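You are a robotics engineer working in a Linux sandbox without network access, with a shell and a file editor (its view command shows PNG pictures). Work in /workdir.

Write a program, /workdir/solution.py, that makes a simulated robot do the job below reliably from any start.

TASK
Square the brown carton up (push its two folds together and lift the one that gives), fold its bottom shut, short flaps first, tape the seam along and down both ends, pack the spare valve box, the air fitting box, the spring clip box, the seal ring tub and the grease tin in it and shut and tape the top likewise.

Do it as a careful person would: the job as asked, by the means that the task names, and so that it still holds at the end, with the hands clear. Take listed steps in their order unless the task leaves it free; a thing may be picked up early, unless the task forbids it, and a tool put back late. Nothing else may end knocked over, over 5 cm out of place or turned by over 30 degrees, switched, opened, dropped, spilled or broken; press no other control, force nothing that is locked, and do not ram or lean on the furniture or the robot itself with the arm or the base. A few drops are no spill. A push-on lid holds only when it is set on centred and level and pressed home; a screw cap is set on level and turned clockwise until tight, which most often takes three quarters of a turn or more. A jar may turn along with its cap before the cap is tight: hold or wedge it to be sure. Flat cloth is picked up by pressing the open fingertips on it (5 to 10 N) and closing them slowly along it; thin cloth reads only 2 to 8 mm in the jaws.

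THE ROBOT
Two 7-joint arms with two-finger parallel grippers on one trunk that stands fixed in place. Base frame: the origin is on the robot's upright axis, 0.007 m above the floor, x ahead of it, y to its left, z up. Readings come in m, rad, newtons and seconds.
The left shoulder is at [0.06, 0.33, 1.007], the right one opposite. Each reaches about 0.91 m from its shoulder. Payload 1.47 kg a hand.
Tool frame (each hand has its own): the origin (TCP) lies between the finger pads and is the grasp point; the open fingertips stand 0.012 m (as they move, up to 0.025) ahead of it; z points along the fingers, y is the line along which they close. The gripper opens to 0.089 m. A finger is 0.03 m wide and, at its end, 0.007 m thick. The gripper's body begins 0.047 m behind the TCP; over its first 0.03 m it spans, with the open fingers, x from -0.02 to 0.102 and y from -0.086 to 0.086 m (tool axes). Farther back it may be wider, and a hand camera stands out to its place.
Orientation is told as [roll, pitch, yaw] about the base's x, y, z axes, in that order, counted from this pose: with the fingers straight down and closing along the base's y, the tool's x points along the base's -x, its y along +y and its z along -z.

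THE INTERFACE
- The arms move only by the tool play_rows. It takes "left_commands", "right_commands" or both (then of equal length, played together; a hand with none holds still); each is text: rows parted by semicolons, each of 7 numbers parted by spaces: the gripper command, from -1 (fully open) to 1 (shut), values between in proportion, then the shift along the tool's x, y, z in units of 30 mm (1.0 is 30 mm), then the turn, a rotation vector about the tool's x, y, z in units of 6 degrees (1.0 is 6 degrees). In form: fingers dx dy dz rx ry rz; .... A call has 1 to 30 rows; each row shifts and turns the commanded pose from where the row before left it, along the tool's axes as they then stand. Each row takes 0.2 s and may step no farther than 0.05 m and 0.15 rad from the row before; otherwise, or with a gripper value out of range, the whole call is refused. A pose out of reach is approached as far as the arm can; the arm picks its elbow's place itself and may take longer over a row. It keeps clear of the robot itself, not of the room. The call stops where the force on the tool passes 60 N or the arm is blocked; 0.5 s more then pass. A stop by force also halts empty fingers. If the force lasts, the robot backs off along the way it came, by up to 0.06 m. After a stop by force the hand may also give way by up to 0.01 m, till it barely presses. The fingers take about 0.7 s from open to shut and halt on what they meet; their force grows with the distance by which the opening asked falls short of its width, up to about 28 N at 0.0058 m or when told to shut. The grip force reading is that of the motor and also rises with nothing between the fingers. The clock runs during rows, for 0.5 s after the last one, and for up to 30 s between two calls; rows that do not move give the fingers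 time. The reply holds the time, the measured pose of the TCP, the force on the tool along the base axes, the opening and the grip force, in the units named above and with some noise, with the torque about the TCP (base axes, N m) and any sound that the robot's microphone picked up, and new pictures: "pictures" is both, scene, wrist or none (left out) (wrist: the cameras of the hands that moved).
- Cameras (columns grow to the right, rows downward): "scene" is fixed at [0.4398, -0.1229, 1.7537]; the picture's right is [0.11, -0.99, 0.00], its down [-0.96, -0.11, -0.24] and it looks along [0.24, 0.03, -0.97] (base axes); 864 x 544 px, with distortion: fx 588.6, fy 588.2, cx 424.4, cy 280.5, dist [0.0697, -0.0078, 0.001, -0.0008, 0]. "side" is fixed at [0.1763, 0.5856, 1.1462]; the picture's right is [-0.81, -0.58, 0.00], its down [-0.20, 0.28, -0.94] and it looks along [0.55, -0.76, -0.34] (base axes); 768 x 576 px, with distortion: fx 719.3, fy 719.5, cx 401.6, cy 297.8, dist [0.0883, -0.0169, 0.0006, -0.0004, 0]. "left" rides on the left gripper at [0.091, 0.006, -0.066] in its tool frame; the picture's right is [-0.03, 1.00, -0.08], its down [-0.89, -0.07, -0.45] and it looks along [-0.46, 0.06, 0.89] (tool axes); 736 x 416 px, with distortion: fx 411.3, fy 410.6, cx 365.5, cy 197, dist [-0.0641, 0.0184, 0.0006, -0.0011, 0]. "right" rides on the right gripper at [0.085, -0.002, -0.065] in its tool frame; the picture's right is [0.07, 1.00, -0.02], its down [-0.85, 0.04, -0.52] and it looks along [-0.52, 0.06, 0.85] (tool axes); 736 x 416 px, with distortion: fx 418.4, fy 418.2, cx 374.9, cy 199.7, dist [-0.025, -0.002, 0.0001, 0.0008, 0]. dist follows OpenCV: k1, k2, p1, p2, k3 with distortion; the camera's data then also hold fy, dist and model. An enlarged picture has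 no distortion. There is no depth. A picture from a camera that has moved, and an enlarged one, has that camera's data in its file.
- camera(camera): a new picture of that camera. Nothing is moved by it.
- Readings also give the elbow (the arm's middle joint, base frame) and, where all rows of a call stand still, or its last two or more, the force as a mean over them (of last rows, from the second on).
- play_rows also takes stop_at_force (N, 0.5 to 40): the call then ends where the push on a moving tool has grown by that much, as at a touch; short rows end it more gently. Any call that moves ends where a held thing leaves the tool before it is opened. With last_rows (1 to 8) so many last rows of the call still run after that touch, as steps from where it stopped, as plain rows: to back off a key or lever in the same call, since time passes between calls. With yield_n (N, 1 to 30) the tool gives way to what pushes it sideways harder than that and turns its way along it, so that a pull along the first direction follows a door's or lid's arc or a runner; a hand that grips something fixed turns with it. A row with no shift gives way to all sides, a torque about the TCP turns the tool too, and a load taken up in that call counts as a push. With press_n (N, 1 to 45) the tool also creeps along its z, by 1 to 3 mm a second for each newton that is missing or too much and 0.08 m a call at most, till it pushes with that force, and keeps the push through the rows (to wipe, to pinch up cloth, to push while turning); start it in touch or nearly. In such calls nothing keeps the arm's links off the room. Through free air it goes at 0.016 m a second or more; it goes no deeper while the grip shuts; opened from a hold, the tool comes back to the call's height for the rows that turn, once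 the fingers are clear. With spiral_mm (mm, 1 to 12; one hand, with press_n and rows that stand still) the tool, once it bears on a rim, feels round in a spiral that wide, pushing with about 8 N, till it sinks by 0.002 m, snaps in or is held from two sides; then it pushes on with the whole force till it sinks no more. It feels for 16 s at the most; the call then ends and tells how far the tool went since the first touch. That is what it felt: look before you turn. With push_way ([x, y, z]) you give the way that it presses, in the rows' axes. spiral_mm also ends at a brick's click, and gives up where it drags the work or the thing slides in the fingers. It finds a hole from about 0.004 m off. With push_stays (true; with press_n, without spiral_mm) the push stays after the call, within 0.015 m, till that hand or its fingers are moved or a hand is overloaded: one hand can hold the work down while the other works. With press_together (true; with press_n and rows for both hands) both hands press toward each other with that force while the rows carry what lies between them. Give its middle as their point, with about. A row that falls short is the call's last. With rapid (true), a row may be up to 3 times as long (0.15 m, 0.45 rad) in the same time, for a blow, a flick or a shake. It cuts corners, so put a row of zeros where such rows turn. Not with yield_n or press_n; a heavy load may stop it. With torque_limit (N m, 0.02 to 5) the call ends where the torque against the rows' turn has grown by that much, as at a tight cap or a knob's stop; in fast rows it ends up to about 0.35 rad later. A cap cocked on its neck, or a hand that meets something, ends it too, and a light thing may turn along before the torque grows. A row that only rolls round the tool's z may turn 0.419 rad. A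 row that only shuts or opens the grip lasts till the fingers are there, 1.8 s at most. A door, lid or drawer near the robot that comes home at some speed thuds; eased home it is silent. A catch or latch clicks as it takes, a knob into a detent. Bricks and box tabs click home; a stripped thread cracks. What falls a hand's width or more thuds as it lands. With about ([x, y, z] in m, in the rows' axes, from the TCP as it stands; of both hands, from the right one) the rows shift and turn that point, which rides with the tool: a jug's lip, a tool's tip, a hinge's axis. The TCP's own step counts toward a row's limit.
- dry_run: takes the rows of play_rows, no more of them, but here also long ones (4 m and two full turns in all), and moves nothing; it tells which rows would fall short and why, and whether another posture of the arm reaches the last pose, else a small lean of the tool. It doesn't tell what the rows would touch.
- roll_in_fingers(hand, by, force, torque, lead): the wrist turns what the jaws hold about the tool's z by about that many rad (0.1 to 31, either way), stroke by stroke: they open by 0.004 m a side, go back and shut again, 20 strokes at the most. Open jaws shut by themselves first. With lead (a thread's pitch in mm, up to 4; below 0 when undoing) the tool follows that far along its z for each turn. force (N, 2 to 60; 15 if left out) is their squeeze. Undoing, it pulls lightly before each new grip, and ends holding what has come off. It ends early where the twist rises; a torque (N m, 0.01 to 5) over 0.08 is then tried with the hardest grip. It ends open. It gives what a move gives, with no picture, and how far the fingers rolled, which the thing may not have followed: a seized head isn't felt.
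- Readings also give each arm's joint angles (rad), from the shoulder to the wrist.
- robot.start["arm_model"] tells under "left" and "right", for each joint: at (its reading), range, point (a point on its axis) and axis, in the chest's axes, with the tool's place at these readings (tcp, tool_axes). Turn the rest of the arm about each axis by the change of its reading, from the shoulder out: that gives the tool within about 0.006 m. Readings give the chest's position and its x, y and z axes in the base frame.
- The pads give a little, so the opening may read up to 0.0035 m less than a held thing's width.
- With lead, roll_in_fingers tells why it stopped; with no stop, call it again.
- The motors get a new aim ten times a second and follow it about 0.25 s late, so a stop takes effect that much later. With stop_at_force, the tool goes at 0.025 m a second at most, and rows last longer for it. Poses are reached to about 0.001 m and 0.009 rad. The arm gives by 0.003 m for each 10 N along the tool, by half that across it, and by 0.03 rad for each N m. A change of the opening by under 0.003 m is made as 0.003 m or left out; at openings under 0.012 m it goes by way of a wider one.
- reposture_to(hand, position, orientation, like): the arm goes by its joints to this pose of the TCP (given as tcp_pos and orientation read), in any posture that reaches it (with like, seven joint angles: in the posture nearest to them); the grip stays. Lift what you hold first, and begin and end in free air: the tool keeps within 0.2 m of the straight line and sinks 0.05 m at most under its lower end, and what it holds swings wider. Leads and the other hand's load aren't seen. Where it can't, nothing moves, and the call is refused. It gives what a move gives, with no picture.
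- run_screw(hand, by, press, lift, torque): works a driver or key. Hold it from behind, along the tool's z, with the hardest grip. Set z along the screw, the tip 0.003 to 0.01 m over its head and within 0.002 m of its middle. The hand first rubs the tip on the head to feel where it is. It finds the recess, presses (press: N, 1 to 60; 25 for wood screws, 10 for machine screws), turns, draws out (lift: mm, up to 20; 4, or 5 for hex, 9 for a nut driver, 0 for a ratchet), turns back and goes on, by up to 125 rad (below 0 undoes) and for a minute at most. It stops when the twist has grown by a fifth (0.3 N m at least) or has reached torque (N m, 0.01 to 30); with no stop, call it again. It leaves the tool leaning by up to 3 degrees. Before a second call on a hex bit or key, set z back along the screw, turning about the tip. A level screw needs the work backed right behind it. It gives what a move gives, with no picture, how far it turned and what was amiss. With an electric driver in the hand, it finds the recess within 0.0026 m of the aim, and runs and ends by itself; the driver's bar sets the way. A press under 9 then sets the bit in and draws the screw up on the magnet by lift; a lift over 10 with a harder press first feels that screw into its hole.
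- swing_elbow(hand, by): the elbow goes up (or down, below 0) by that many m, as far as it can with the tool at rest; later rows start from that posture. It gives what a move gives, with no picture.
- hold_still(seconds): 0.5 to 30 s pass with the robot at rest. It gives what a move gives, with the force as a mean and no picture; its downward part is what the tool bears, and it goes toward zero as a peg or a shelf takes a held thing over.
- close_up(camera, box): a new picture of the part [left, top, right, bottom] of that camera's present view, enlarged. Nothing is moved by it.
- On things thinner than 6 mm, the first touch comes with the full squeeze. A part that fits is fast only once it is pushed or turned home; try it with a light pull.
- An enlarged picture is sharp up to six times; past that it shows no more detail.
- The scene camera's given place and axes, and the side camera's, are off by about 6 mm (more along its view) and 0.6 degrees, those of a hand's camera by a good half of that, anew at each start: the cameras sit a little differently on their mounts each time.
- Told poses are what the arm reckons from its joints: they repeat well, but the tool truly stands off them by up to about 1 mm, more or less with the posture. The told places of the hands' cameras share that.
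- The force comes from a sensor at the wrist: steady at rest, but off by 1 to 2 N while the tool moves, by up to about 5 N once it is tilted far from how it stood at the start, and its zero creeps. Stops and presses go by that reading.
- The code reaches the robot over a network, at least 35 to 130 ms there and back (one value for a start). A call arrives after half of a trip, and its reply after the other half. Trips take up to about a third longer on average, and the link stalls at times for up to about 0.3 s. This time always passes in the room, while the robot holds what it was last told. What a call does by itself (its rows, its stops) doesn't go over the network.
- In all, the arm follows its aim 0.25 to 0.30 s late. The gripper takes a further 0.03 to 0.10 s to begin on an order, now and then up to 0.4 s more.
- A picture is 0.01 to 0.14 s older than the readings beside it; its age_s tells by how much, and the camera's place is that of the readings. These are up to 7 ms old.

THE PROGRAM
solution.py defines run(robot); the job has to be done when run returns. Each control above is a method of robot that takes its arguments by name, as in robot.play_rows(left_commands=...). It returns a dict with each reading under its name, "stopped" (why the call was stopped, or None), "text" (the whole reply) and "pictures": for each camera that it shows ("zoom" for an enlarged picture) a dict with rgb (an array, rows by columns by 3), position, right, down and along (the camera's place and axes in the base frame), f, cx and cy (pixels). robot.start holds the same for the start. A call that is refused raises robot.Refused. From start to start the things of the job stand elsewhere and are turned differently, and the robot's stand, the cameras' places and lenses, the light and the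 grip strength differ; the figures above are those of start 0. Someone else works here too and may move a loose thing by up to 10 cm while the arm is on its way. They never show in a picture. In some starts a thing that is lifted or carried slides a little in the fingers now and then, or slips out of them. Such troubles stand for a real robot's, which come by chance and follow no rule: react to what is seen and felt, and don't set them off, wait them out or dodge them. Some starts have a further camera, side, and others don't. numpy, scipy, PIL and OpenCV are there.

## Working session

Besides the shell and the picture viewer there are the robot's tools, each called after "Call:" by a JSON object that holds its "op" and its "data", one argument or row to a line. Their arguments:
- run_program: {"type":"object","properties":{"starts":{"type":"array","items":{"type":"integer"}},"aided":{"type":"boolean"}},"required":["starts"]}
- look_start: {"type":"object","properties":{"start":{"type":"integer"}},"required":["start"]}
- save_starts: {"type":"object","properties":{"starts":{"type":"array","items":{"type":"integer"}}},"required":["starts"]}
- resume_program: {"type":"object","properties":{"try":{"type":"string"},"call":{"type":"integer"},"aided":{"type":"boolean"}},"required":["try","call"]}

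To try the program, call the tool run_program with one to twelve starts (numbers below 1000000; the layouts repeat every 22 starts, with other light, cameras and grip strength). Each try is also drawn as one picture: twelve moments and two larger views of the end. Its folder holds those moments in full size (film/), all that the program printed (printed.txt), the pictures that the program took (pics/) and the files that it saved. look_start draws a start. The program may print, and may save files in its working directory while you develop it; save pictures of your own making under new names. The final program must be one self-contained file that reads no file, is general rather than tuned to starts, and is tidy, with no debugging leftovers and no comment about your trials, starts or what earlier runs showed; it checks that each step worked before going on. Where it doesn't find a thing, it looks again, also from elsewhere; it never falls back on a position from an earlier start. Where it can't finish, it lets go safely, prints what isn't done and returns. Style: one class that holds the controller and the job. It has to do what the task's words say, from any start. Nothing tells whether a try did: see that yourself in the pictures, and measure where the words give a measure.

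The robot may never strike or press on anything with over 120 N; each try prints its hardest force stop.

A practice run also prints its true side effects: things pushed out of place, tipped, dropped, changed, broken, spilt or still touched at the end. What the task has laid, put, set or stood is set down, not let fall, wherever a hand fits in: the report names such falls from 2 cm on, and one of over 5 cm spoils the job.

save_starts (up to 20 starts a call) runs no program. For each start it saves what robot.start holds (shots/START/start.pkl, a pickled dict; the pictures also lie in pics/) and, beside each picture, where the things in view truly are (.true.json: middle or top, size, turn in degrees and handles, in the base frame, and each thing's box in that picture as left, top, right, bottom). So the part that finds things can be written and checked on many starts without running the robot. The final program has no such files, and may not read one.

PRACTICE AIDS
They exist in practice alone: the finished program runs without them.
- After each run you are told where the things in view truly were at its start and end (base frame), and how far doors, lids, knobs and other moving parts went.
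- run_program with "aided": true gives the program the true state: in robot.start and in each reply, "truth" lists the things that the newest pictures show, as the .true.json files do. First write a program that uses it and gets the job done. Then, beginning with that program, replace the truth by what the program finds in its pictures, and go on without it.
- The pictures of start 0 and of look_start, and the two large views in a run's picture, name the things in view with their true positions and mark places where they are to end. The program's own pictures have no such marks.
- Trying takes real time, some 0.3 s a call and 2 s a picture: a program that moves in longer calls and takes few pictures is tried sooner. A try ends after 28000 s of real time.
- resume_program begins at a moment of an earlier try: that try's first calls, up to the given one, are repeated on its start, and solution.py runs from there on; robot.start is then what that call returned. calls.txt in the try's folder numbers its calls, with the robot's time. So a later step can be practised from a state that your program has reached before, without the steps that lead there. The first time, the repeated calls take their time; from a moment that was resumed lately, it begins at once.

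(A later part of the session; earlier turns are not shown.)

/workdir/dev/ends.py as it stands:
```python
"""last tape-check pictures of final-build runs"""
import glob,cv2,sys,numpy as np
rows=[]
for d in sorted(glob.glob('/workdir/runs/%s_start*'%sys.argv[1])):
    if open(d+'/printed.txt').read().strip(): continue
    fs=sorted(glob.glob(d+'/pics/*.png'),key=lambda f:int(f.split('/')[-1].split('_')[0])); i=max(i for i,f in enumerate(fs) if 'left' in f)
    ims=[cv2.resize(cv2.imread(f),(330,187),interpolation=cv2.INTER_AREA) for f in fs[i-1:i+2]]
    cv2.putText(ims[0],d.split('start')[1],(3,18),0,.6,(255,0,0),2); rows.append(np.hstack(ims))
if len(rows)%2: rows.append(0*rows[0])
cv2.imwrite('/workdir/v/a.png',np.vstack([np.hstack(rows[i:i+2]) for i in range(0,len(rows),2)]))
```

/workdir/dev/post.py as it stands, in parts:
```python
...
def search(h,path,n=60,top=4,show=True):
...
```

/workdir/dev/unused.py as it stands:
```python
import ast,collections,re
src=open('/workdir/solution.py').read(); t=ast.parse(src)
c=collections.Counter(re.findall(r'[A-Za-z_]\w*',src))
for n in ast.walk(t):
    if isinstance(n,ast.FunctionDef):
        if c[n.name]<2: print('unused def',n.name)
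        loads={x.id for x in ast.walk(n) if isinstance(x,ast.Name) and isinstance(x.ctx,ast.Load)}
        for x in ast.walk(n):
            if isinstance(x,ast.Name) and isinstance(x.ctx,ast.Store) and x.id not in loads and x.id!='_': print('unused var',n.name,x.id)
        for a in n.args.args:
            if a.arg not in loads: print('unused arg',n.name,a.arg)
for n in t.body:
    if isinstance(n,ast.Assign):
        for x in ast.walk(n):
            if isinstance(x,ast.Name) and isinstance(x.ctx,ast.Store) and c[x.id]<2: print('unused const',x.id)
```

View /workdir/v/a.png

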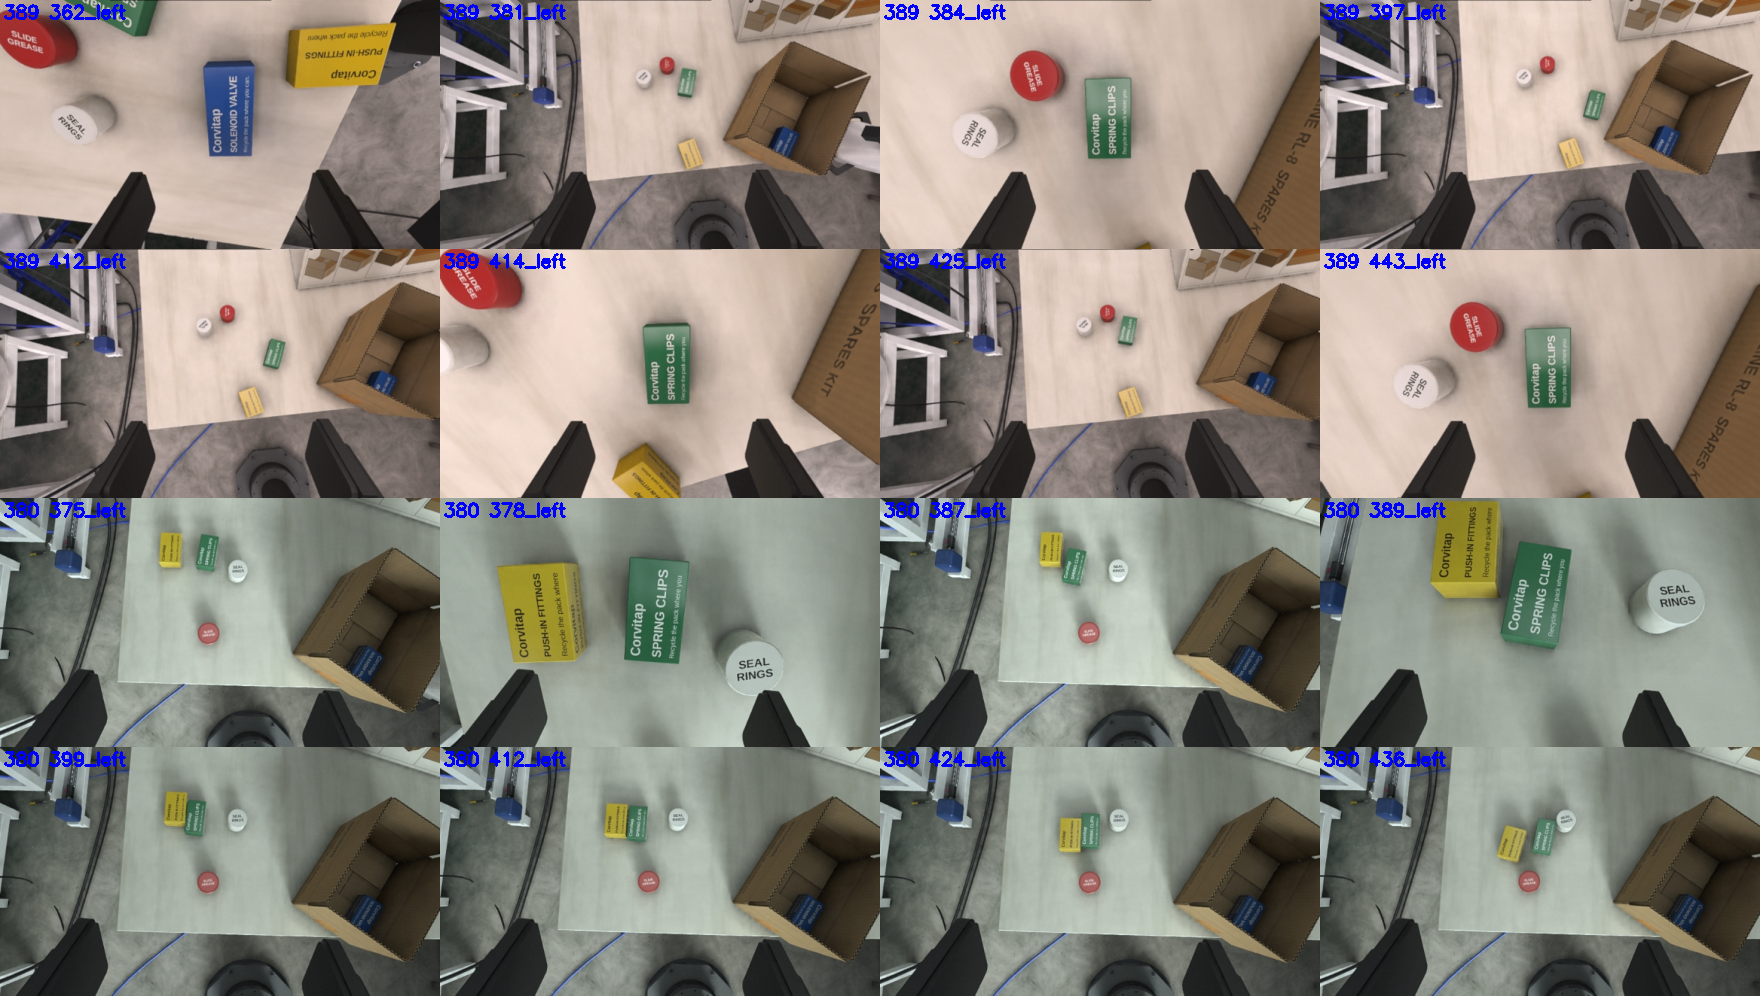

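Call:
{"op": "run_program", "data": {
  "starts": [392,393,394,395,396,397,398,399,400,401]
}}

```text
start 392: the program ran to its end; ended at 968 s after 516 calls; force stops 0; side effects: none; picture: runs/098_start392/film.png
truly, at the start (base frame, m): brown carton middle [0.652, -0.19, 0.768], turned -106.0 degrees; spare valve box middle [0.539, 0.107, 0.786], turned -127.0 degrees; brown carton inside top [0.609, -0.177, 0.855], turned -106.0 degrees; air fitting box middle [0.623, 0.179, 0.784], turned -42.0 degrees; spring clip box middle [0.688, 0.011, 0.782], turned -163.0 degrees; seal ring tub middle [0.759, 0.164, 0.787], turned 33.0 degrees; grease tin middle [0.661, 0.091, 0.782], turned -179.0 degrees; brown carton back bottom flap middle [0.514, -0.326, 0.778], turned to 0.0 degrees (shut 90.0, open 0.0); brown carton right bottom flap middle [0.507, -0.361, 0.771], turned to -0.0 degrees (shut 90.0, open 0.0); brown carton front bottom flap middle [0.562, -0.163, 0.768], turned to 0.0 degrees (shut 90.0, open 0.0); brown carton left bottom flap middle [0.575, -0.131, 0.775], turned to 0.0 degrees (shut 90.0, open 0.0); brown carton back wall middle [0.604, -0.353, 0.778], turned to 178.0 degrees (shut 90.0, open 0.0); brown carton left wall middle [0.661, -0.156, 0.775], turned to 2.0 degrees (shut 90.0, open 0.0)
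truly, at the end (base frame, m): brown carton middle [0.661, -0.013, 0.819], turned -27.0 degrees; spare valve box middle [0.544, -0.12, 0.793], turned 153.0 degrees; brown carton inside top [0.622, -0.091, 0.774], turned -27.0 degrees; air fitting box middle [0.684, -0.093, 0.791], turned 12.0 degrees; spring clip box middle [0.638, -0.165, 0.789], turned 156.0 degrees; seal ring tub middle [0.607, -0.082, 0.793], turned 66.0 degrees; grease tin middle [0.567, -0.033, 0.789], turned 136.0 degrees
truly, parts that move: brown carton back bottom flap turns from 90 (shut) to 0 (open) degrees: 0 at the start, 0 to 90.3 on the way, 90 at the end; brown carton right bottom flap turns from 90 (shut) to 0 (open) degrees: -0 at the start, -0 to 96.3 on the way, 89.7 at the end; brown carton front bottom flap turns from 90 (shut) to 0 (open) degrees: 0 at the start, 0 to 90.3 on the way, 90 at the end; brown carton left bottom flap turns from 90 (shut) to 0 (open) degrees: 0 at the start, 0 to 97.8 on the way, 89.7 at the end; brown carton back wall turns from 90 (shut) to 0 (open) degrees: 178 at the start, 45 to 178 on the way, 89.4 at the end; brown carton left wall turns from 90 (shut) to 0 (open) degrees: 2 at the start, 2 to 135 on the way, 90.6 at the end; brown carton back top flap turns from 90 (shut) to 0 (open) degrees: 0 at the start, -0.2 to 90.3 on the way, 90.2 at the end; brown carton right wall turns from 90 (shut) to 0 (open) degrees: 2 at the start, 2 to 109.4 on the way, 90.6 at the end

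start 393: the program ran to its end; ended at 918 s after 485 calls; force stops 0; side effects: none; picture: runs/098_start393/film.png
truly, at the start (base frame, m): brown carton middle [0.682, -0.193, 0.764], turned -80.0 degrees; spare valve box middle [0.714, 0.118, 0.78], turned 176.0 degrees; brown carton inside top [0.639, -0.201, 0.851], turned -80.0 degrees; air fitting box middle [0.825, 0.074, 0.778], turned -5.0 degrees; spring clip box middle [0.603, 0.19, 0.776], turned 164.0 degrees; seal ring tub middle [0.546, 0.092, 0.783], turned -87.0 degrees; grease tin middle [0.714, 0.199, 0.777], turned 174.0 degrees; brown carton left bottom flap middle [0.588, -0.175, 0.771], turned to 0.0 degrees (shut 90.0, open 0.0); brown carton front bottom flap middle [0.59, -0.21, 0.764], turned to 0.0 degrees (shut 90.0, open 0.0); brown carton left wall middle [0.676, -0.158, 0.771], turned to 2.0 degrees (shut 90.0, open 0.0); brown carton back bottom flap middle [0.621, -0.377, 0.774], turned to 0.0 degrees (shut 90.0, open 0.0); brown carton right bottom flap middle [0.631, -0.411, 0.767], turned to -0.0 degrees (shut 90.0, open 0.0)
truly, at the end (base frame, m): brown carton middle [0.695, 0.021, 0.814], turned -29.0 degrees; spare valve box middle [0.568, -0.079, 0.787], turned 151.0 degrees; brown carton inside top [0.653, -0.054, 0.77], turned -29.0 degrees; air fitting box middle [0.713, -0.057, 0.785], turned 9.0 degrees; spring clip box middle [0.663, -0.129, 0.783], turned 154.0 degrees; seal ring tub middle [0.638, -0.042, 0.788], turned -48.0 degrees; grease tin middle [0.599, 0.009, 0.784], turned 41.0 degrees
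truly, parts that move: brown carton left bottom flap turns from 90 (shut) to 0 (open) degrees: 0 at the start, 0 to 97.6 on the way, 89.7 at the end; brown carton front bottom flap turns from 90 (shut) to 0 (open) degrees: 0 at the start, 0 to 90.3 on the way, 90 at the end; brown carton left wall turns from 90 (shut) to 0 (open) degrees: 2 at the start, 2 to 135 on the way, 90.1 at the end; brown carton back bottom flap turns from 90 (shut) to 0 (open) degrees: 0 at the start, 0 to 90.3 on the way, 90 at the end; brown carton right bottom flap turns from 90 (shut) to 0 (open) degrees: -0 at the start, -0.1 to 96.4 on the way, 89.7 at the end; brown carton right wall turns from 90 (shut) to 0 (open) degrees: 2 at the start, 2 to 135 on the way, 90.1 at the end; brown carton back wall turns from 90 (shut) to 0 (open) degrees: 178 at the start, 45 to 178 on the way, 89.9 at the end; brown carton back top flap turns from 90 (shut) to 0 (open) degrees: 0 at the start, -0.1 to 90.3 on the way, 90.2 at the end

start 394: the program ran to its end; ended at 912 s after 486 calls; force stops 0; side effects: none; picture: runs/098_start394/film.png
truly, at the start (base frame, m): brown carton middle [0.661, -0.097, 0.752], turned -77.0 degrees; spare valve box middle [0.495, 0.186, 0.768], turned 83.0 degrees; brown carton inside top [0.618, -0.107, 0.839], turned -77.0 degrees; air fitting box middle [0.606, 0.253, 0.766], turned 95.0 degrees; spring clip box middle [0.829, 0.031, 0.764], turned -156.0 degrees; seal ring tub middle [0.801, 0.139, 0.771], turned 74.0 degrees; grease tin middle [0.59, 0.105, 0.767], turned 146.0 degrees; brown carton front bottom flap middle [0.57, -0.118, 0.752], turned to -0.0 degrees (shut 90.0, open 0.0); brown carton left bottom flap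 middle [0.565, -0.083, 0.759], turned to 0.0 degrees (shut 90.0, open 0.0); brown carton back bottom flap middle [0.609, -0.283, 0.762], turned to 0.0 degrees (shut 90.0, open 0.0); brown carton right bottom flap middle [0.621, -0.317, 0.755], turned to -0.0 degrees (shut 90.0, open 0.0); brown carton left wall middle [0.653, -0.062, 0.759], turned to 2.0 degrees (shut 90.0, open 0.0); brown carton back wall middle [0.7, -0.262, 0.762], turned to 178.0 degrees (shut 90.0, open 0.0); brown carton right wall middle [0.708, -0.296, 0.755], turned to 2.0 degrees (shut 90.0, open 0.0); brown carton left top flap middle [0.74, -0.042, 0.759], turned to 0.0 degrees (shut 90.0, open 0.0); brown carton front top flap middle [0.752, -0.075, 0.752], turned to -0.0 degrees (shut 90.0, open 0.0)
truly, at the end (base frame, m): brown carton middle [0.666, -0.015, 0.802], turned -30.0 degrees; spare valve box middle [0.539, -0.112, 0.775], turned 149.0 degrees; brown carton inside top [0.622, -0.09, 0.758], turned -30.0 degrees; air fitting box middle [0.687, -0.094, 0.773], turned -171.0 degrees; spring clip box middle [0.63, -0.164, 0.771], turned 153.0 degrees; seal ring tub middle [0.607, -0.079, 0.776], turned 94.0 degrees; grease tin middle [0.571, -0.028, 0.774], turned 98.0 degrees
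truly, parts that move: brown carton front bottom flap turns from 90 (shut) to 0 (open) degrees: -0 at the start, -2.1 to 90.3 on the way, 90 at the end; brown carton left bottom flap turns from 90 (shut) to 0 (open) degrees: 0 at the start, 0 to 97.6 on the way, 89.7 at the end; brown carton back bottom flap turns from 90 (shut) to 0 (open) degrees: 0 at the start, 0 to 90.3 on the way, 90 at the end; brown carton right bottom flap turns from 90 (shut) to 0 (open) degrees: -0 at the start, -0.4 to 95.8 on the way, 89.7 at the end; brown carton left wall turns from 90 (shut) to 0 (open) degrees: 2 at the start, 2 to 109.1 on the way, 90.5 at the end; brown carton back wall turns from 90 (shut) to 0 (open) degrees: 178 at the start, 45 to 178 on the way, 89.5 at the end; brown carton right wall turns from 90 (shut) to 0 (open) degrees: 2 at the start, 2 to 135 on the way, 90.5 at the end; brown carton left top flap turns from 90 (shut) to 0 (open) degrees: 0 at the start, 0 to 97.9 on the way, 90 at the end

start 395: the program ran to its end; ended at 929 s after 502 calls; force stops 0; side effects: none; picture: runs/098_start395/film.png
truly, at the start (base frame, m): brown carton middle [0.648, -0.148, 0.768], turned -73.0 degrees; spare valve box middle [0.602, 0.223, 0.784], turned -33.0 degrees; brown carton inside top [0.606, -0.161, 0.855], turned -73.0 degrees; air fitting box middle [0.606, 0.088, 0.782], turned -83.0 degrees; spring clip box middle [0.729, 0.058, 0.78], turned 135.0 degrees; seal ring tub middle [0.723, 0.229, 0.787], turned 143.0 degrees; grease tin middle [0.773, 0.165, 0.783], turned -178.0 degrees; brown carton front bottom flap middle [0.559, -0.175, 0.768], turned to 0.0 degrees (shut 90.0, open 0.0); brown carton left bottom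 flap middle [0.552, -0.141, 0.775], turned to 0.0 degrees (shut 90.0, open 0.0); brown carton back bottom flap middle [0.607, -0.338, 0.778], turned to 0.0 degrees (shut 90.0, open 0.0); brown carton right bottom flap middle [0.621, -0.371, 0.771], turned to -0.0 degrees (shut 90.0, open 0.0); brown carton left wall middle [0.638, -0.115, 0.775], turned to 2.0 degrees (shut 90.0, open 0.0); brown carton back wall middle [0.697, -0.311, 0.778], turned to 178.0 degrees (shut 90.0, open 0.0); brown carton right wall middle [0.707, -0.345, 0.771], turned to 2.0 degrees (shut 90.0, open 0.0); brown carton left top flap middle [0.725, -0.089, 0.775], turned to 0.0 degrees (shut 90.0, open 0.0); brown carton front top flap middle [0.738, -0.122, 0.768], turned to 0.0 degrees (shut 90.0, open 0.0)
truly, at the end (base frame, m): brown carton middle [0.664, -0.013, 0.819], turned -30.0 degrees; spare valve box middle [0.537, -0.113, 0.791], turned -30.0 degrees; brown carton inside top [0.62, -0.088, 0.774], turned -30.0 degrees; air fitting box middle [0.685, -0.091, 0.789], turned 9.0 degrees; spring clip box middle [0.633, -0.163, 0.788], turned 153.0 degrees; seal ring tub middle [0.606, -0.077, 0.793], turned 158.0 degrees; grease tin middle [0.57, -0.028, 0.791], turned 124.0 degrees
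truly, parts that move: brown carton front bottom flap turns from 90 (shut) to 0 (open) degrees: 0 at the start, -0.1 to 90.3 on the way, 90 at the end; brown carton left bottom flap turns from 90 (shut) to 0 (open) degrees: 0 at the start, 0 to 97.5 on the way, 89.7 at the end; brown carton back bottom flap turns from 90 (shut) to 0 (open) degrees: 0 at the start, 0 to 90.3 on the way, 90 at the end; brown carton right bottom flap turns from 90 (shut) to 0 (open) degrees: -0 at the start, -0 to 96.1 on the way, 89.7 at the end; brown carton left wall turns from 90 (shut) to 0 (open) degrees: 2 at the start, 2 to 135 on the way, 89.7 at the end; brown carton back wall turns from 90 (shut) to 0 (open) degrees: 178 at the start, 45 to 178 on the way, 90.3 at the end; brown carton right wall turns from 90 (shut) to 0 (open) degrees: 2 at the start, 2 to 135 on the way, 89.7 at the end; brown carton left top flap turns from 90 (shut) to 0 (open) degrees: 0 at the start, 0 to 97.1 on the way, 90 at the end

start 396: the program ran to its end; ended at 922 s after 479 calls; force stops 0; side effects: none; picture: runs/098_start396/film.png
truly, at the start (base frame, m): brown carton middle [0.663, -0.14, 0.755], turned -93.0 degrees; spare valve box middle [0.867, 0.066, 0.772], turned 9.0 degrees; brown carton inside top [0.618, -0.138, 0.841], turned -93.0 degrees; air fitting box middle [0.684, 0.23, 0.77], turned -161.0 degrees; spring clip box middle [0.73, 0.094, 0.768], turned 33.0 degrees; seal ring tub middle [0.617, 0.053, 0.773], turned -44.0 degrees; grease tin middle [0.535, 0.214, 0.769], turned -116.0 degrees; brown carton front bottom flap middle [0.569, -0.135, 0.755], turned to 0.0 degrees (shut 90.0, open 0.0); brown carton back bottom flap middle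 [0.56, -0.305, 0.764], turned to 0.0 degrees (shut 90.0, open 0.0); brown carton left bottom flap middle [0.575, -0.1, 0.761], turned to 0.0 degrees (shut 90.0, open 0.0); brown carton right bottom flap middle [0.562, -0.34, 0.758], turned to -0.0 degrees (shut 90.0, open 0.0); brown carton back wall middle [0.654, -0.31, 0.764], turned to 178.0 degrees (shut 90.0, open 0.0); brown carton left wall middle [0.664, -0.105, 0.761], turned to 2.0 degrees (shut 90.0, open 0.0); brown carton right wall middle [0.652, -0.345, 0.758], turned to 2.0 degrees (shut 90.0, open 0.0); brown carton left top flap middle [0.754, -0.11, 0.761], turned to 0.0 degrees (shut 90.0, open 0.0); brown carton front top flap middle [0.756, -0.145, 0.755], turned to 0.0 degrees (shut 90.0, open 0.0)
truly, at the end (base frame, m): brown carton middle [0.661, -0.02, 0.805], turned -29.0 degrees; spare valve box middle [0.538, -0.123, 0.779], turned -29.0 degrees; brown carton inside top [0.619, -0.097, 0.761], turned -29.0 degrees; air fitting box middle [0.684, -0.104, 0.777], turned -171.0 degrees; spring clip box middle [0.632, -0.173, 0.775], turned -26.0 degrees; seal ring tub middle [0.609, -0.088, 0.777], turned -3.0 degrees; grease tin middle [0.571, -0.041, 0.776], turned -171.0 degrees
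truly, parts that move: brown carton front bottom flap turns from 90 (shut) to 0 (open) degrees: 0 at the start, -0.1 to 90.3 on the way, 90 at the end; brown carton back bottom flap turns from 90 (shut) to 0 (open) degrees: 0 at the start, 0 to 90.3 on the way, 90 at the end; brown carton left bottom flap turns from 90 (shut) to 0 (open) degrees: 0 at the start, 0 to 97.9 on the way, 89.7 at the end; brown carton right bottom flap turns from 90 (shut) to 0 (open) degrees: -0 at the start, -0 to 95.7 on the way, 89.7 at the end; brown carton back wall turns from 90 (shut) to 0 (open) degrees: 178 at the start, 45.2 to 178 on the way, 89 at the end; brown carton left wall turns from 90 (shut) to 0 (open) degrees: 2 at the start, 2 to 109.4 on the way, 91 at the end; brown carton right wall turns from 90 (shut) to 0 (open) degrees: 2 at the start, 2 to 134.8 on the way, 91 at the end; brown carton left top flap turns from 90 (shut) to 0 (open) degrees: 0 at the start, 0 to 99.1 on the way, 90 at the end

start 397: the program ran to its end; ended at 963 s after 486 calls; force stops 0; side effects: none; picture: runs/098_start397/film.png
truly, at the start (base frame, m): brown carton middle [0.677, -0.207, 0.77], turned -86.0 degrees; spare valve box middle [0.874, 0.18, 0.786], turned -32.0 degrees; brown carton inside top [0.632, -0.21, 0.857], turned -86.0 degrees; air fitting box middle [0.596, 0.119, 0.784], turned 115.0 degrees; spring clip box middle [0.73, 0.128, 0.783], turned -167.0 degrees; seal ring tub middle [0.687, 0.294, 0.789], turned 78.0 degrees; grease tin middle [0.593, 0.012, 0.785], turned 86.0 degrees; brown carton left bottom flap middle [0.585, -0.178, 0.777], turned to 0.0 degrees (shut 90.0, open 0.0); brown carton front bottom flap middle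 [0.583, -0.213, 0.77], turned to -0.0 degrees (shut 90.0, open 0.0); brown carton back bottom flap middle [0.595, -0.382, 0.78], turned to 0.0 degrees (shut 90.0, open 0.0); brown carton left wall middle [0.674, -0.172, 0.777], turned to 2.0 degrees (shut 90.0, open 0.0); brown carton right bottom flap middle [0.601, -0.417, 0.773], turned to -0.0 degrees (shut 90.0, open 0.0); brown carton back wall middle [0.688, -0.376, 0.78], turned to 178.0 degrees (shut 90.0, open 0.0)
truly, at the end (base frame, m): brown carton middle [0.715, 0.02, 0.821], turned -32.0 degrees; spare valve box middle [0.586, -0.076, 0.793], turned -32.0 degrees; brown carton inside top [0.669, -0.053, 0.776], turned -32.0 degrees; air fitting box middle [0.73, -0.062, 0.791], turned -174.0 degrees; spring clip box middle [0.676, -0.132, 0.79], turned 151.0 degrees; seal ring tub middle [0.653, -0.044, 0.795], turned 105.0 degrees; grease tin middle [0.618, 0.009, 0.792], turned 50.0 degrees
truly, parts that move: brown carton left bottom flap turns from 90 (shut) to 0 (open) degrees: 0 at the start, 0 to 97.7 on the way, 89.7 at the end; brown carton front bottom flap turns from 90 (shut) to 0 (open) degrees: -0 at the start, -0.1 to 90.3 on the way, 90 at the end; brown carton back bottom flap turns from 90 (shut) to 0 (open) degrees: 0 at the start, 0 to 90.3 on the way, 90 at the end; brown carton left wall turns from 90 (shut) to 0 (open) degrees: 2 at the start, 2 to 109.3 on the way, 90.5 at the end; brown carton right bottom flap turns from 90 (shut) to 0 (open) degrees: -0 at the start, -0 to 95.7 on the way, 89.7 at the end; brown carton back wall turns from 90 (shut) to 0 (open) degrees: 178 at the start, 45 to 178 on the way, 89.5 at the end; brown carton right wall turns from 90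 (shut) to 0 (open) degrees: 2 at the start, 2 to 135 on the way, 90.5 at the end; brown carton right top flap turns from 90 (shut) to 0 (open) degrees: -0 at the start, -0.1 to 96.4 on the way, 90 at the end

start 398: the program ran to its end; ended at 955 s after 501 calls; force stops 0; side effects: none; picture: runs/098_start398/film.png
truly, at the start (base frame, m): brown carton middle [0.66, -0.237, 0.765], turned -94.0 degrees; spare valve box middle [0.551, 0.01, 0.783], turned -131.0 degrees; brown carton inside top [0.615, -0.234, 0.852], turned -94.0 degrees; air fitting box middle [0.663, -0.015, 0.781], turned -88.0 degrees; spring clip box middle [0.615, 0.2, 0.779], turned 6.0 degrees; seal ring tub middle [0.836, -0.066, 0.783], turned -170.0 degrees; grease tin middle [0.792, 0.031, 0.78], turned 94.0 degrees; brown carton front bottom flap middle [0.566, -0.23, 0.765], turned to -0.0 degrees (shut 90.0, open 0.0); brown carton back bottom flap middle [0.555, -0.4, 0.775], turned to 0.0 degrees (shut 90.0, open 0.0); brown carton left bottom flap middle [0.573, -0.196, 0.772], turned to 0.0 degrees (shut 90.0, open 0.0); brown carton right bottom flap middle [0.556, -0.435, 0.768], turned to -0.0 degrees (shut 90.0, open 0.0); brown carton left wall middle [0.662, -0.202, 0.772], turned to 2.0 degrees (shut 90.0, open 0.0); brown carton back wall middle [0.648, -0.406, 0.775], turned to 178.0 degrees (shut 90.0, open 0.0); brown carton left top flap middle [0.752, -0.208, 0.772], turned to 0.0 degrees (shut 90.0, open 0.0); brown carton front top flap middle [0.754, -0.243, 0.765], turned to -0.0 degrees (shut 90.0, open 0.0); brown carton back top flap middle [0.742, -0.413, 0.775], turned to 0.0 degrees (shut 90.0, open 0.0)
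truly, at the end (base frame, m): brown carton middle [0.661, -0.021, 0.816], turned -30.0 degrees; spare valve box middle [0.533, -0.118, 0.79], turned 150.0 degrees; brown carton inside top [0.617, -0.097, 0.771], turned -30.0 degrees; air fitting box middle [0.68, -0.1, 0.788], turned 9.0 degrees; spring clip box middle [0.628, -0.17, 0.786], turned -26.0 degrees; seal ring tub middle [0.601, -0.086, 0.789], turned -103.0 degrees; grease tin middle [0.565, -0.036, 0.787], turned 47.0 degrees
truly, parts that move: brown carton front bottom flap turns from 90 (shut) to 0 (open) degrees: -0 at the start, -0 to 90.3 on the way, 90 at the end; brown carton back bottom flap turns from 90 (shut) to 0 (open) degrees: 0 at the start, 0 to 90.3 on the way, 90 at the end; brown carton left bottom flap turns from 90 (shut) to 0 (open) degrees: 0 at the start, 0 to 97.6 on the way, 89.7 at the end; brown carton right bottom flap turns from 90 (shut) to 0 (open) degrees: -0 at the start, -0 to 95.9 on the way, 89.7 at the end; brown carton left wall turns from 90 (shut) to 0 (open) degrees: 2 at the start, 2 to 134.7 on the way, 90.1 at the end; brown carton back wall turns from 90 (shut) to 0 (open) degrees: 178 at the start, 45.3 to 178 on the way, 89.9 at the end; brown carton left top flap turns from 90 (shut) to 0 (open) degrees: 0 at the start, 0 to 97.2 on the way, 90 at the end; brown carton front top flap turns from 90 (shut) to 0 (open) degrees: -0 at the start, -0.5 to 90.3 on the way, 90.3 at the end

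start 399: the program ran to its end; ended at 946 s after 502 calls; force stops 0; side effects: none; picture: runs/098_start399/film.png
truly, at the start (base frame, m): brown carton middle [0.604, -0.178, 0.767], turned -80.0 degrees; spare valve box middle [0.744, 0.094, 0.784], turned 97.0 degrees; brown carton inside top [0.56, -0.186, 0.854], turned -80.0 degrees; air fitting box middle [0.654, 0.263, 0.782], turned 143.0 degrees; spring clip box middle [0.85, 0.013, 0.78], turned -87.0 degrees; seal ring tub middle [0.711, -0.014, 0.786], turned -29.0 degrees; grease tin middle [0.6, 0.112, 0.781], turned 72.0 degrees; brown carton front bottom flap middle [0.511, -0.195, 0.767], turned to 0.0 degrees (shut 90.0, open 0.0); brown carton left bottom flap middle [0.509, -0.16, 0.774], turned to 0.0 degrees (shut 90.0, open 0.0); brown carton back bottom flap middle [0.542, -0.362, 0.777], turned to 0.0 degrees (shut 90.0, open 0.0); brown carton left wall middle [0.597, -0.144, 0.774], turned to 2.0 degrees (shut 90.0, open 0.0); brown carton back wall middle [0.634, -0.346, 0.777], turned to 178.0 degrees (shut 90.0, open 0.0); brown carton right bottom flap middle [0.552, -0.396, 0.77], turned to -0.0 degrees (shut 90.0, open 0.0); brown carton right wall middle [0.64, -0.38, 0.77], turned to 2.0 degrees (shut 90.0, open 0.0); brown carton left top flap middle [0.686, -0.128, 0.774], turned to 0.0 degrees (shut 90.0, open 0.0); brown carton front top flap middle [0.696, -0.162, 0.767], turned to 0.0 degrees (shut 90.0, open 0.0)
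truly, at the end (base frame, m): brown carton middle [0.698, 0.022, 0.818], turned -30.0 degrees; spare valve box middle [0.572, -0.079, 0.791], turned 150.0 degrees; brown carton inside top [0.655, -0.053, 0.773], turned -30.0 degrees; air fitting box middle [0.717, -0.059, 0.789], turned -171.0 degrees; spring clip box middle [0.666, -0.13, 0.787], turned -26.0 degrees; seal ring tub middle [0.641, -0.043, 0.791], turned 11.0 degrees; grease tin middle [0.605, 0.006, 0.788], turned 31.0 degrees
truly, parts that move: brown carton front bottom flap turns from 90 (shut) to 0 (open) degrees: 0 at the start, -0.2 to 90.3 on the way, 90 at the end; brown carton left bottom flap turns from 90 (shut) to 0 (open) degrees: 0 at the start, 0 to 97.7 on the way, 89.7 at the end; brown carton back bottom flap turns from 90 (shut) to 0 (open) degrees: 0 at the start, 0 to 90.3 on the way, 90 at the end; brown carton left wall turns from 90 (shut) to 0 (open) degrees: 2 at the start, 2 to 109.2 on the way, 90.8 at the end; brown carton back wall turns from 90 (shut) to 0 (open) degrees: 178 at the start, 45 to 178 on the way, 89.2 at the end; brown carton right bottom flap turns from 90 (shut) to 0 (open) degrees: -0 at the start, -0 to 95.9 on the way, 89.7 at the end; brown carton right wall turns from 90 (shut) to 0 (open) degrees: 2 at the start, 2 to 135 on the way, 90.8 at the end; brown carton left top flap turns from 90 (shut) to 0 (open) degrees: 0 at the start, 0 to 99.5 on the way, 90 at the end

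start 400: the program ran to its end; ended at 954 s after 517 calls; force stops 0; side effects: none; picture: runs/098_start400/film.png
truly, at the start (base frame, m): brown carton middle [0.672, -0.179, 0.763], turned -98.0 degrees; spare valve box middle [0.539, 0.059, 0.782], turned 22.0 degrees; brown carton inside top [0.628, -0.173, 0.85], turned -98.0 degrees; air fitting box middle [0.645, 0.209, 0.78], turned 169.0 degrees; spring clip box middle [0.764, 0.231, 0.778], turned 3.0 degrees; seal ring tub middle [0.82, 0.09, 0.78], turned 109.0 degrees; grease tin middle [0.827, 0.014, 0.777], turned -101.0 degrees; brown carton back bottom flap middle [0.555, -0.334, 0.773], turned to 0.0 degrees (shut 90.0, open 0.0); brown carton front bottom flap middle [0.579, -0.166, 0.763], turned to 0.0 degrees (shut 90.0, open 0.0); brown carton right bottom flap middle [0.554, -0.37, 0.766], turned to -0.0 degrees (shut 90.0, open 0.0); brown carton left bottom flap middle [0.588, -0.132, 0.77], turned to 0.0 degrees (shut 90.0, open 0.0); brown carton back wall middle [0.648, -0.348, 0.773], turned to 178.0 degrees (shut 90.0, open 0.0); brown carton right wall middle [0.643, -0.383, 0.766], turned to 2.0 degrees (shut 90.0, open 0.0); brown carton left wall middle [0.677, -0.145, 0.77], turned to 2.0 degrees (shut 90.0, open 0.0); brown carton back top flap middle [0.741, -0.361, 0.773], turned to 0.0 degrees (shut 90.0, open 0.0); brown carton right top flap middle [0.732, -0.395, 0.766], turned to -0.0 degrees (shut 90.0, open 0.0)
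truly, at the end (base frame, m): brown carton middle [0.664, -0.025, 0.814], turned -29.0 degrees; spare valve box middle [0.54, -0.124, 0.789], turned -29.0 degrees; brown carton inside top [0.621, -0.101, 0.769], turned -29.0 degrees; air fitting box middle [0.684, -0.103, 0.787], turned -170.0 degrees; spring clip box middle [0.635, -0.174, 0.785], turned -25.0 degrees; seal ring tub middle [0.607, -0.088, 0.786], turned 138.0 degrees; grease tin middle [0.57, -0.04, 0.784], turned -166.0 degrees
truly, parts that move: brown carton back bottom flap turns from 90 (shut) to 0 (open) degrees: 0 at the start, 0 to 90.3 on the way, 90 at the end; brown carton front bottom flap turns from 90 (shut) to 0 (open) degrees: 0 at the start, -2.4 to 90.3 on the way, 90 at the end; brown carton right bottom flap turns from 90 (shut) to 0 (open) degrees: -0 at the start, -0 to 96.2 on the way, 89.7 at the end; brown carton left bottom flap turns from 90 (shut) to 0 (open) degrees: 0 at the start, 0 to 98.2 on the way, 89.7 at the end; brown carton back wall turns from 90 (shut) to 0 (open) degrees: 178 at the start, 45 to 178 on the way, 89.9 at the end; brown carton right wall turns from 90 (shut) to 0 (open) degrees: 2 at the start, 2 to 135 on the way, 90.1 at the end; brown carton left wall turns from 90 (shut) to 0 (open) degrees: 2 at the start, 2 to 108.7 on the way, 90.1 at the end; brown carton back top flap turns from 90 (shut) to 0 (open) degrees: 0 at the start, -0.1 to 90.3 on the way, 90.2 at the end

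start 401: the program ran to its end; ended at 914 s after 491 calls; force stops 0; side effects: none; picture: runs/098_start401/film.png
truly, at the start (base frame, m): brown carton middle [0.663, -0.175, 0.756], turned -91.0 degrees; spare valve box middle [0.772, 0.034, 0.773], turned -79.0 degrees; brown carton inside top [0.619, -0.174, 0.842], turned -91.0 degrees; air fitting box middle [0.633, 0.183, 0.771], turned 152.0 degrees; spring clip box middle [0.743, 0.247, 0.769], turned 14.0 degrees; seal ring tub middle [0.865, 0.065, 0.774], turned -72.0 degrees; grease tin middle [0.669, 0.041, 0.771], turned 139.0 degrees; brown carton front bottom flap middle [0.569, -0.173, 0.756], turned to 0.0 degrees (shut 90.0, open 0.0); brown carton left bottom flap middle [0.574, -0.138, 0.762], turned to 0.0 degrees (shut 90.0, open 0.0); brown carton back bottom flap middle [0.565, -0.343, 0.765], turned to 0.0 degrees (shut 90.0, open 0.0); brown carton right bottom flap middle [0.568, -0.378, 0.759], turned to -0.0 degrees (shut 90.0, open 0.0); brown carton left wall middle [0.664, -0.14, 0.762], turned to 2.0 degrees (shut 90.0, open 0.0); brown carton back wall middle [0.659, -0.345, 0.765], turned to 178.0 degrees (shut 90.0, open 0.0); brown carton right wall middle [0.658, -0.38, 0.759], turned to 2.0 degrees (shut 90.0, open 0.0)
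truly, at the end (base frame, m): brown carton middle [0.742, 0.018, 0.806], turned -37.0 degrees; spare valve box middle [0.603, -0.064, 0.78], turned -37.0 degrees; brown carton inside top [0.689, -0.051, 0.762], turned -37.0 degrees; air fitting box middle [0.75, -0.061, 0.778], turned -177.0 degrees; spring clip box middle [0.691, -0.126, 0.776], turned -33.0 degrees; seal ring tub middle [0.676, -0.038, 0.78], turned -51.0 degrees; grease tin middle [0.643, 0.017, 0.778], turned 93.0 degrees
truly, parts that move: brown carton front bottom flap turns from 90 (shut) to 0 (open) degrees: 0 at the start, -0.3 to 90.3 on the way, 90 at the end; brown carton left bottom flap turns from 90 (shut) to 0 (open) degrees: 0 at the start, 0 to 96.3 on the way, 89.7 at the end; brown carton back bottom flap turns from 90 (shut) to 0 (open) degrees: 0 at the start, 0 to 90.3 on the way, 90 at the end; brown carton right bottom flap turns from 90 (shut) to 0 (open) degrees: -0 at the start, -0 to 95.4 on the way, 89.7 at the end; brown carton left wall turns from 90 (shut) to 0 (open) degrees: 2 at the start, 2 to 108.7 on the way, 90.4 at the end; brown carton back wall turns from 90 (shut) to 0 (open) degrees: 178 at the start, 45 to 178 on the way, 89.6 at the end; brown carton right wall turns from 90 (shut) to 0 (open) degrees: 2 at the start, 2 to 135 on the way, 90.4 at the end; brown carton right top flap turns from 90 (shut) to 0 (open) degrees: -0 at the start, -0 to 96.7 on the way, 90 at the end
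```

```bash
cd /workdir; cat runs/098_start*/printed.txt | wc -c; python3 dev/ends.py 098; cmp solution.py v/final_096.py && cmp solution.py runs/098_start401/solution.py && echo same; grep -n "open(\|pickle\|truth\|dbg\|imwrite\|sleep\|print(" solution.py; grep -c "^class " solution.py; grep -n "^import\|^from" solution.py; python3 dev/unused.py
# packing phase picture pattern: a retry shows as extra pictures
for d in runs/096_start* runs/098_start*; do echo -n "${d##*start} "; ls $d/pics/*.png | sed 's/.*\///' | sort -n | sed 's/.*_left.*/L/; s/.*_right.*/R/; s/.*_s.*//' | tr -d '\n' | cut -c19-; done
```

```text
0
same
1974:                print(f"Stopped: {error}. Not done:", "; ".join(name for name, *_ in steps[done:]))
1980:                print(f"The {hand} hand is not clear: {error}.")
1
6:import itertools
8:import cv2
9:import numpy as np
10:from scipy.optimize import least_squares
11:from scipy.spatial import KDTree
12:from scipy.spatial.transform import Rotation
unused def run
unused def __init__
380 RLLRLLLLLLLLLLLLLRLRRLRLRRRRRRRRLRRRRRLLLLLLLLLLLLLLLLLLLLRRRRRRRLRR
381 RLLRLLLLLLLRLRRLRRLRLRRRRRRRRLRRRRRLLLLLLLLLLLRRRRRRRLRR
382 RLLRLLLLLLLLRLRRLRRLRLRRRRRRRRRRLRRRRRLLLLLLLLLLLLLRRRRRRRLRR
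383 RLLRLLLLLLLRLLLLRLRRLRRLRLRRRRRRRRLRRRRRLLLLLLLLLLRRRRRRRLRR
384 RLLRLLLLLLLLLLLRLRRLRRLRLRRRRRRRRLRRRRRLLLLLLLLLLLLLRRRRRRRLRR
385 RLLRLLLLLLLLLLLRLLLLRLRRLRRLRLRRRRRRRRLRRRRRLLLLLLLLLLRRRRRRRLRR
386 RLLRLLLLLLLRLRRLRRLRLRRRRRRRRLRRRRRLLLLLLLLLLRRRRRRRLRR
387 RLLRLLLLLLLLLRLRRLRRLRLRRRRRRRRLRRRRRLLLLLLLLLLRRRRRRRLRR
388 RLLRLLLLLLLRLLLLLLLLLLLLLLLLLL
389 RLLRLLLLLLLRLRRLRRLRLRRRRRRRRLRRRRRLLLLLLLRRLLLRRLLLLLLLLRRRRRRRRRRRRLRR
390 RLLRLLLLLLLLLRLRRLRRLRLRRRRRRRRLRRRRRLLLLLLLLLLLRRRRRRRLRR
391 RLLRLLLLLLLLRLRRLRLRRRRRRRRRRLRRRRRLLLLLLLLLLLRRRRRRRRRLRR
392 RLLRLLLLLLLLLRLRRLRRLRLRRRRRRRRRRRRRLRRRRRLLLLLLLLLLRRRRRRRLRR
393 RLLRLLLLLLLRLRRLRRLRLRRRRRRRRLRRRRRLLLLLLLLLLRRRRRRRLRR
394 RLLRLLLLLLLLLLLRLRRLRLRRRRRRRRLRRRRRLLLLLLLLLLRRRRRRRLRR
395 RLLRLLLLLLLRLRRLRRLRLRRRRRRRRLRRRRRLLLLLLLLLLLRRRRRRRLRR
396 RLLRLLLLLLLLLLRLRRLRLRRRRRRRRLRRRRRLLLLLLLLLLRRRRRRRLRR
397 RLLRLLLLLLLRLRRLRRLRLRRRRRRRRLRRRRRLLLLLLLLLLLRRRRRRRLRR
398 RLLRLLLLLLLRLLLLRLRRLRRLRLRRRRRRRRLRRRRRLLLLLLLLLLRRRRRRRLRR
399 RLLRLLLLLLLLLLLLRLRRLRLRRRRRRRRLRRRRRLLLLLLLLLLRRRRRRRLRR
400 RLLRLLLLLLLLLLRLRRLRRLRLRRRRRRRRLRRRRRLLLLLLLLLLLRRRRRRRLRR
401 RLLRLLLLLLLLLRLRRLRLRRRRRRRRLRRRRRLLLLLLLLLLRRRRRRRRRRRRLRR
```

View /workdir/v/a.png

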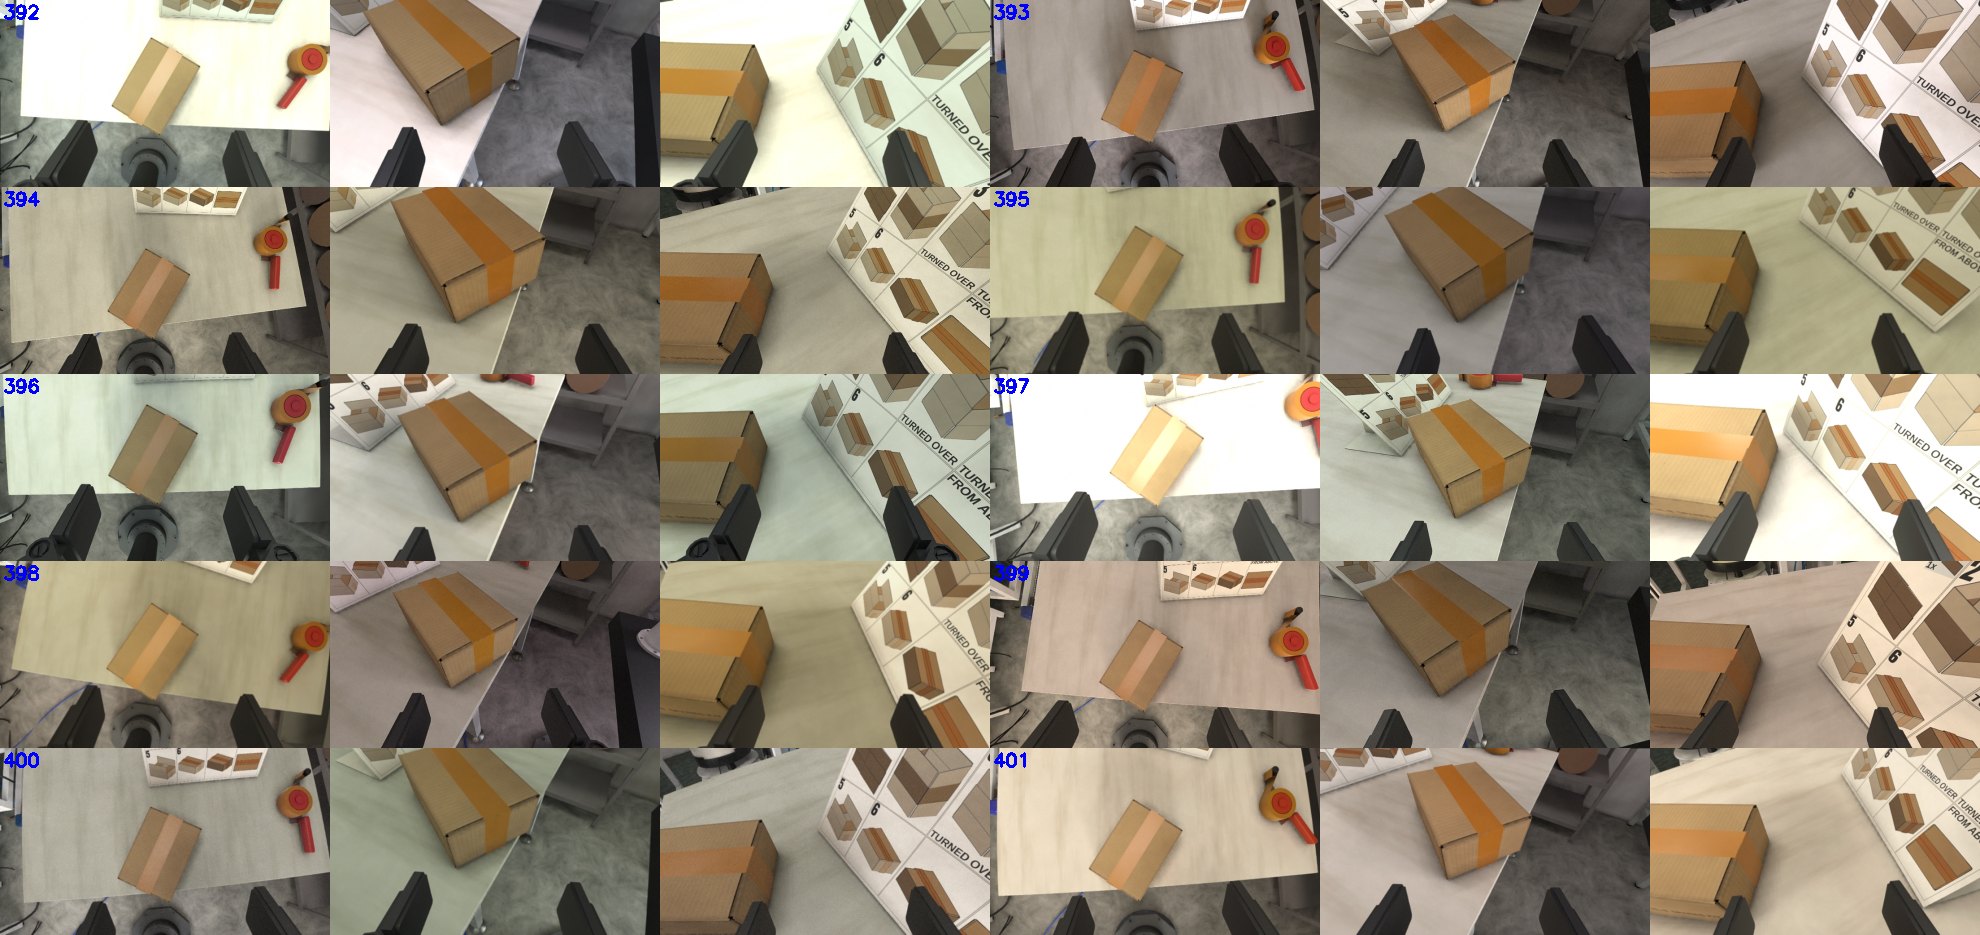

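```bash
cd /workdir && python3 - <<'E'
import cv2,numpy as np,glob,re
rows=[];extra=[]
def tile(f,w,h,label):
    im=cv2.resize(cv2.imread(f),(w,h),interpolation=cv2.INTER_AREA); cv2.putText(im,label,(3,14),0,.5,(255,0,0),2); return im
for d in sorted(glob.glob('runs/096_start*')+glob.glob('runs/098_start*')):
    s=d[-3:]
    if s=='388': continue
    fs=[f for f in sorted(glob.glob(d+'/pics/*.png'),key=lambda f:int(f.split('/')[-1].split('_')[0])) if 'left' in f or 'right' in f]
    p=''.join('L' if 'left' in f else 'R' for f in fs)
    m=re.search('R{7}(L)RRRRR(L+)',p); i=m.start(1)
    rows.append(np.hstack([tile(f,220,124,s) for f in fs[i-1:i+2]]))
    if s in('382','384'):
        t=[tile(f,280,158,s+' '+f.split('/')[-1][:3]) for f in fs[m.start(2):m.end(2)+1]]
        extra+= [np.hstack(t[:7]),np.hstack(t[7:14])]
    if s in('392','401','389'):
        m=[m for m in re.finditer('R{12,}',p)][-1]
        extra.append(np.hstack([tile(f,280,158,s+' '+f.split('/')[-1][:3]) for f in fs[m.end()-8:m.end()-1]]))
cv2.imwrite('v/a.png',np.vstack([np.hstack(rows[i:i+3]) for i in range(0,21,3)]))
cv2.imwrite('v/b.png',np.vstack(extra))
E
```

```text
(no output)
```

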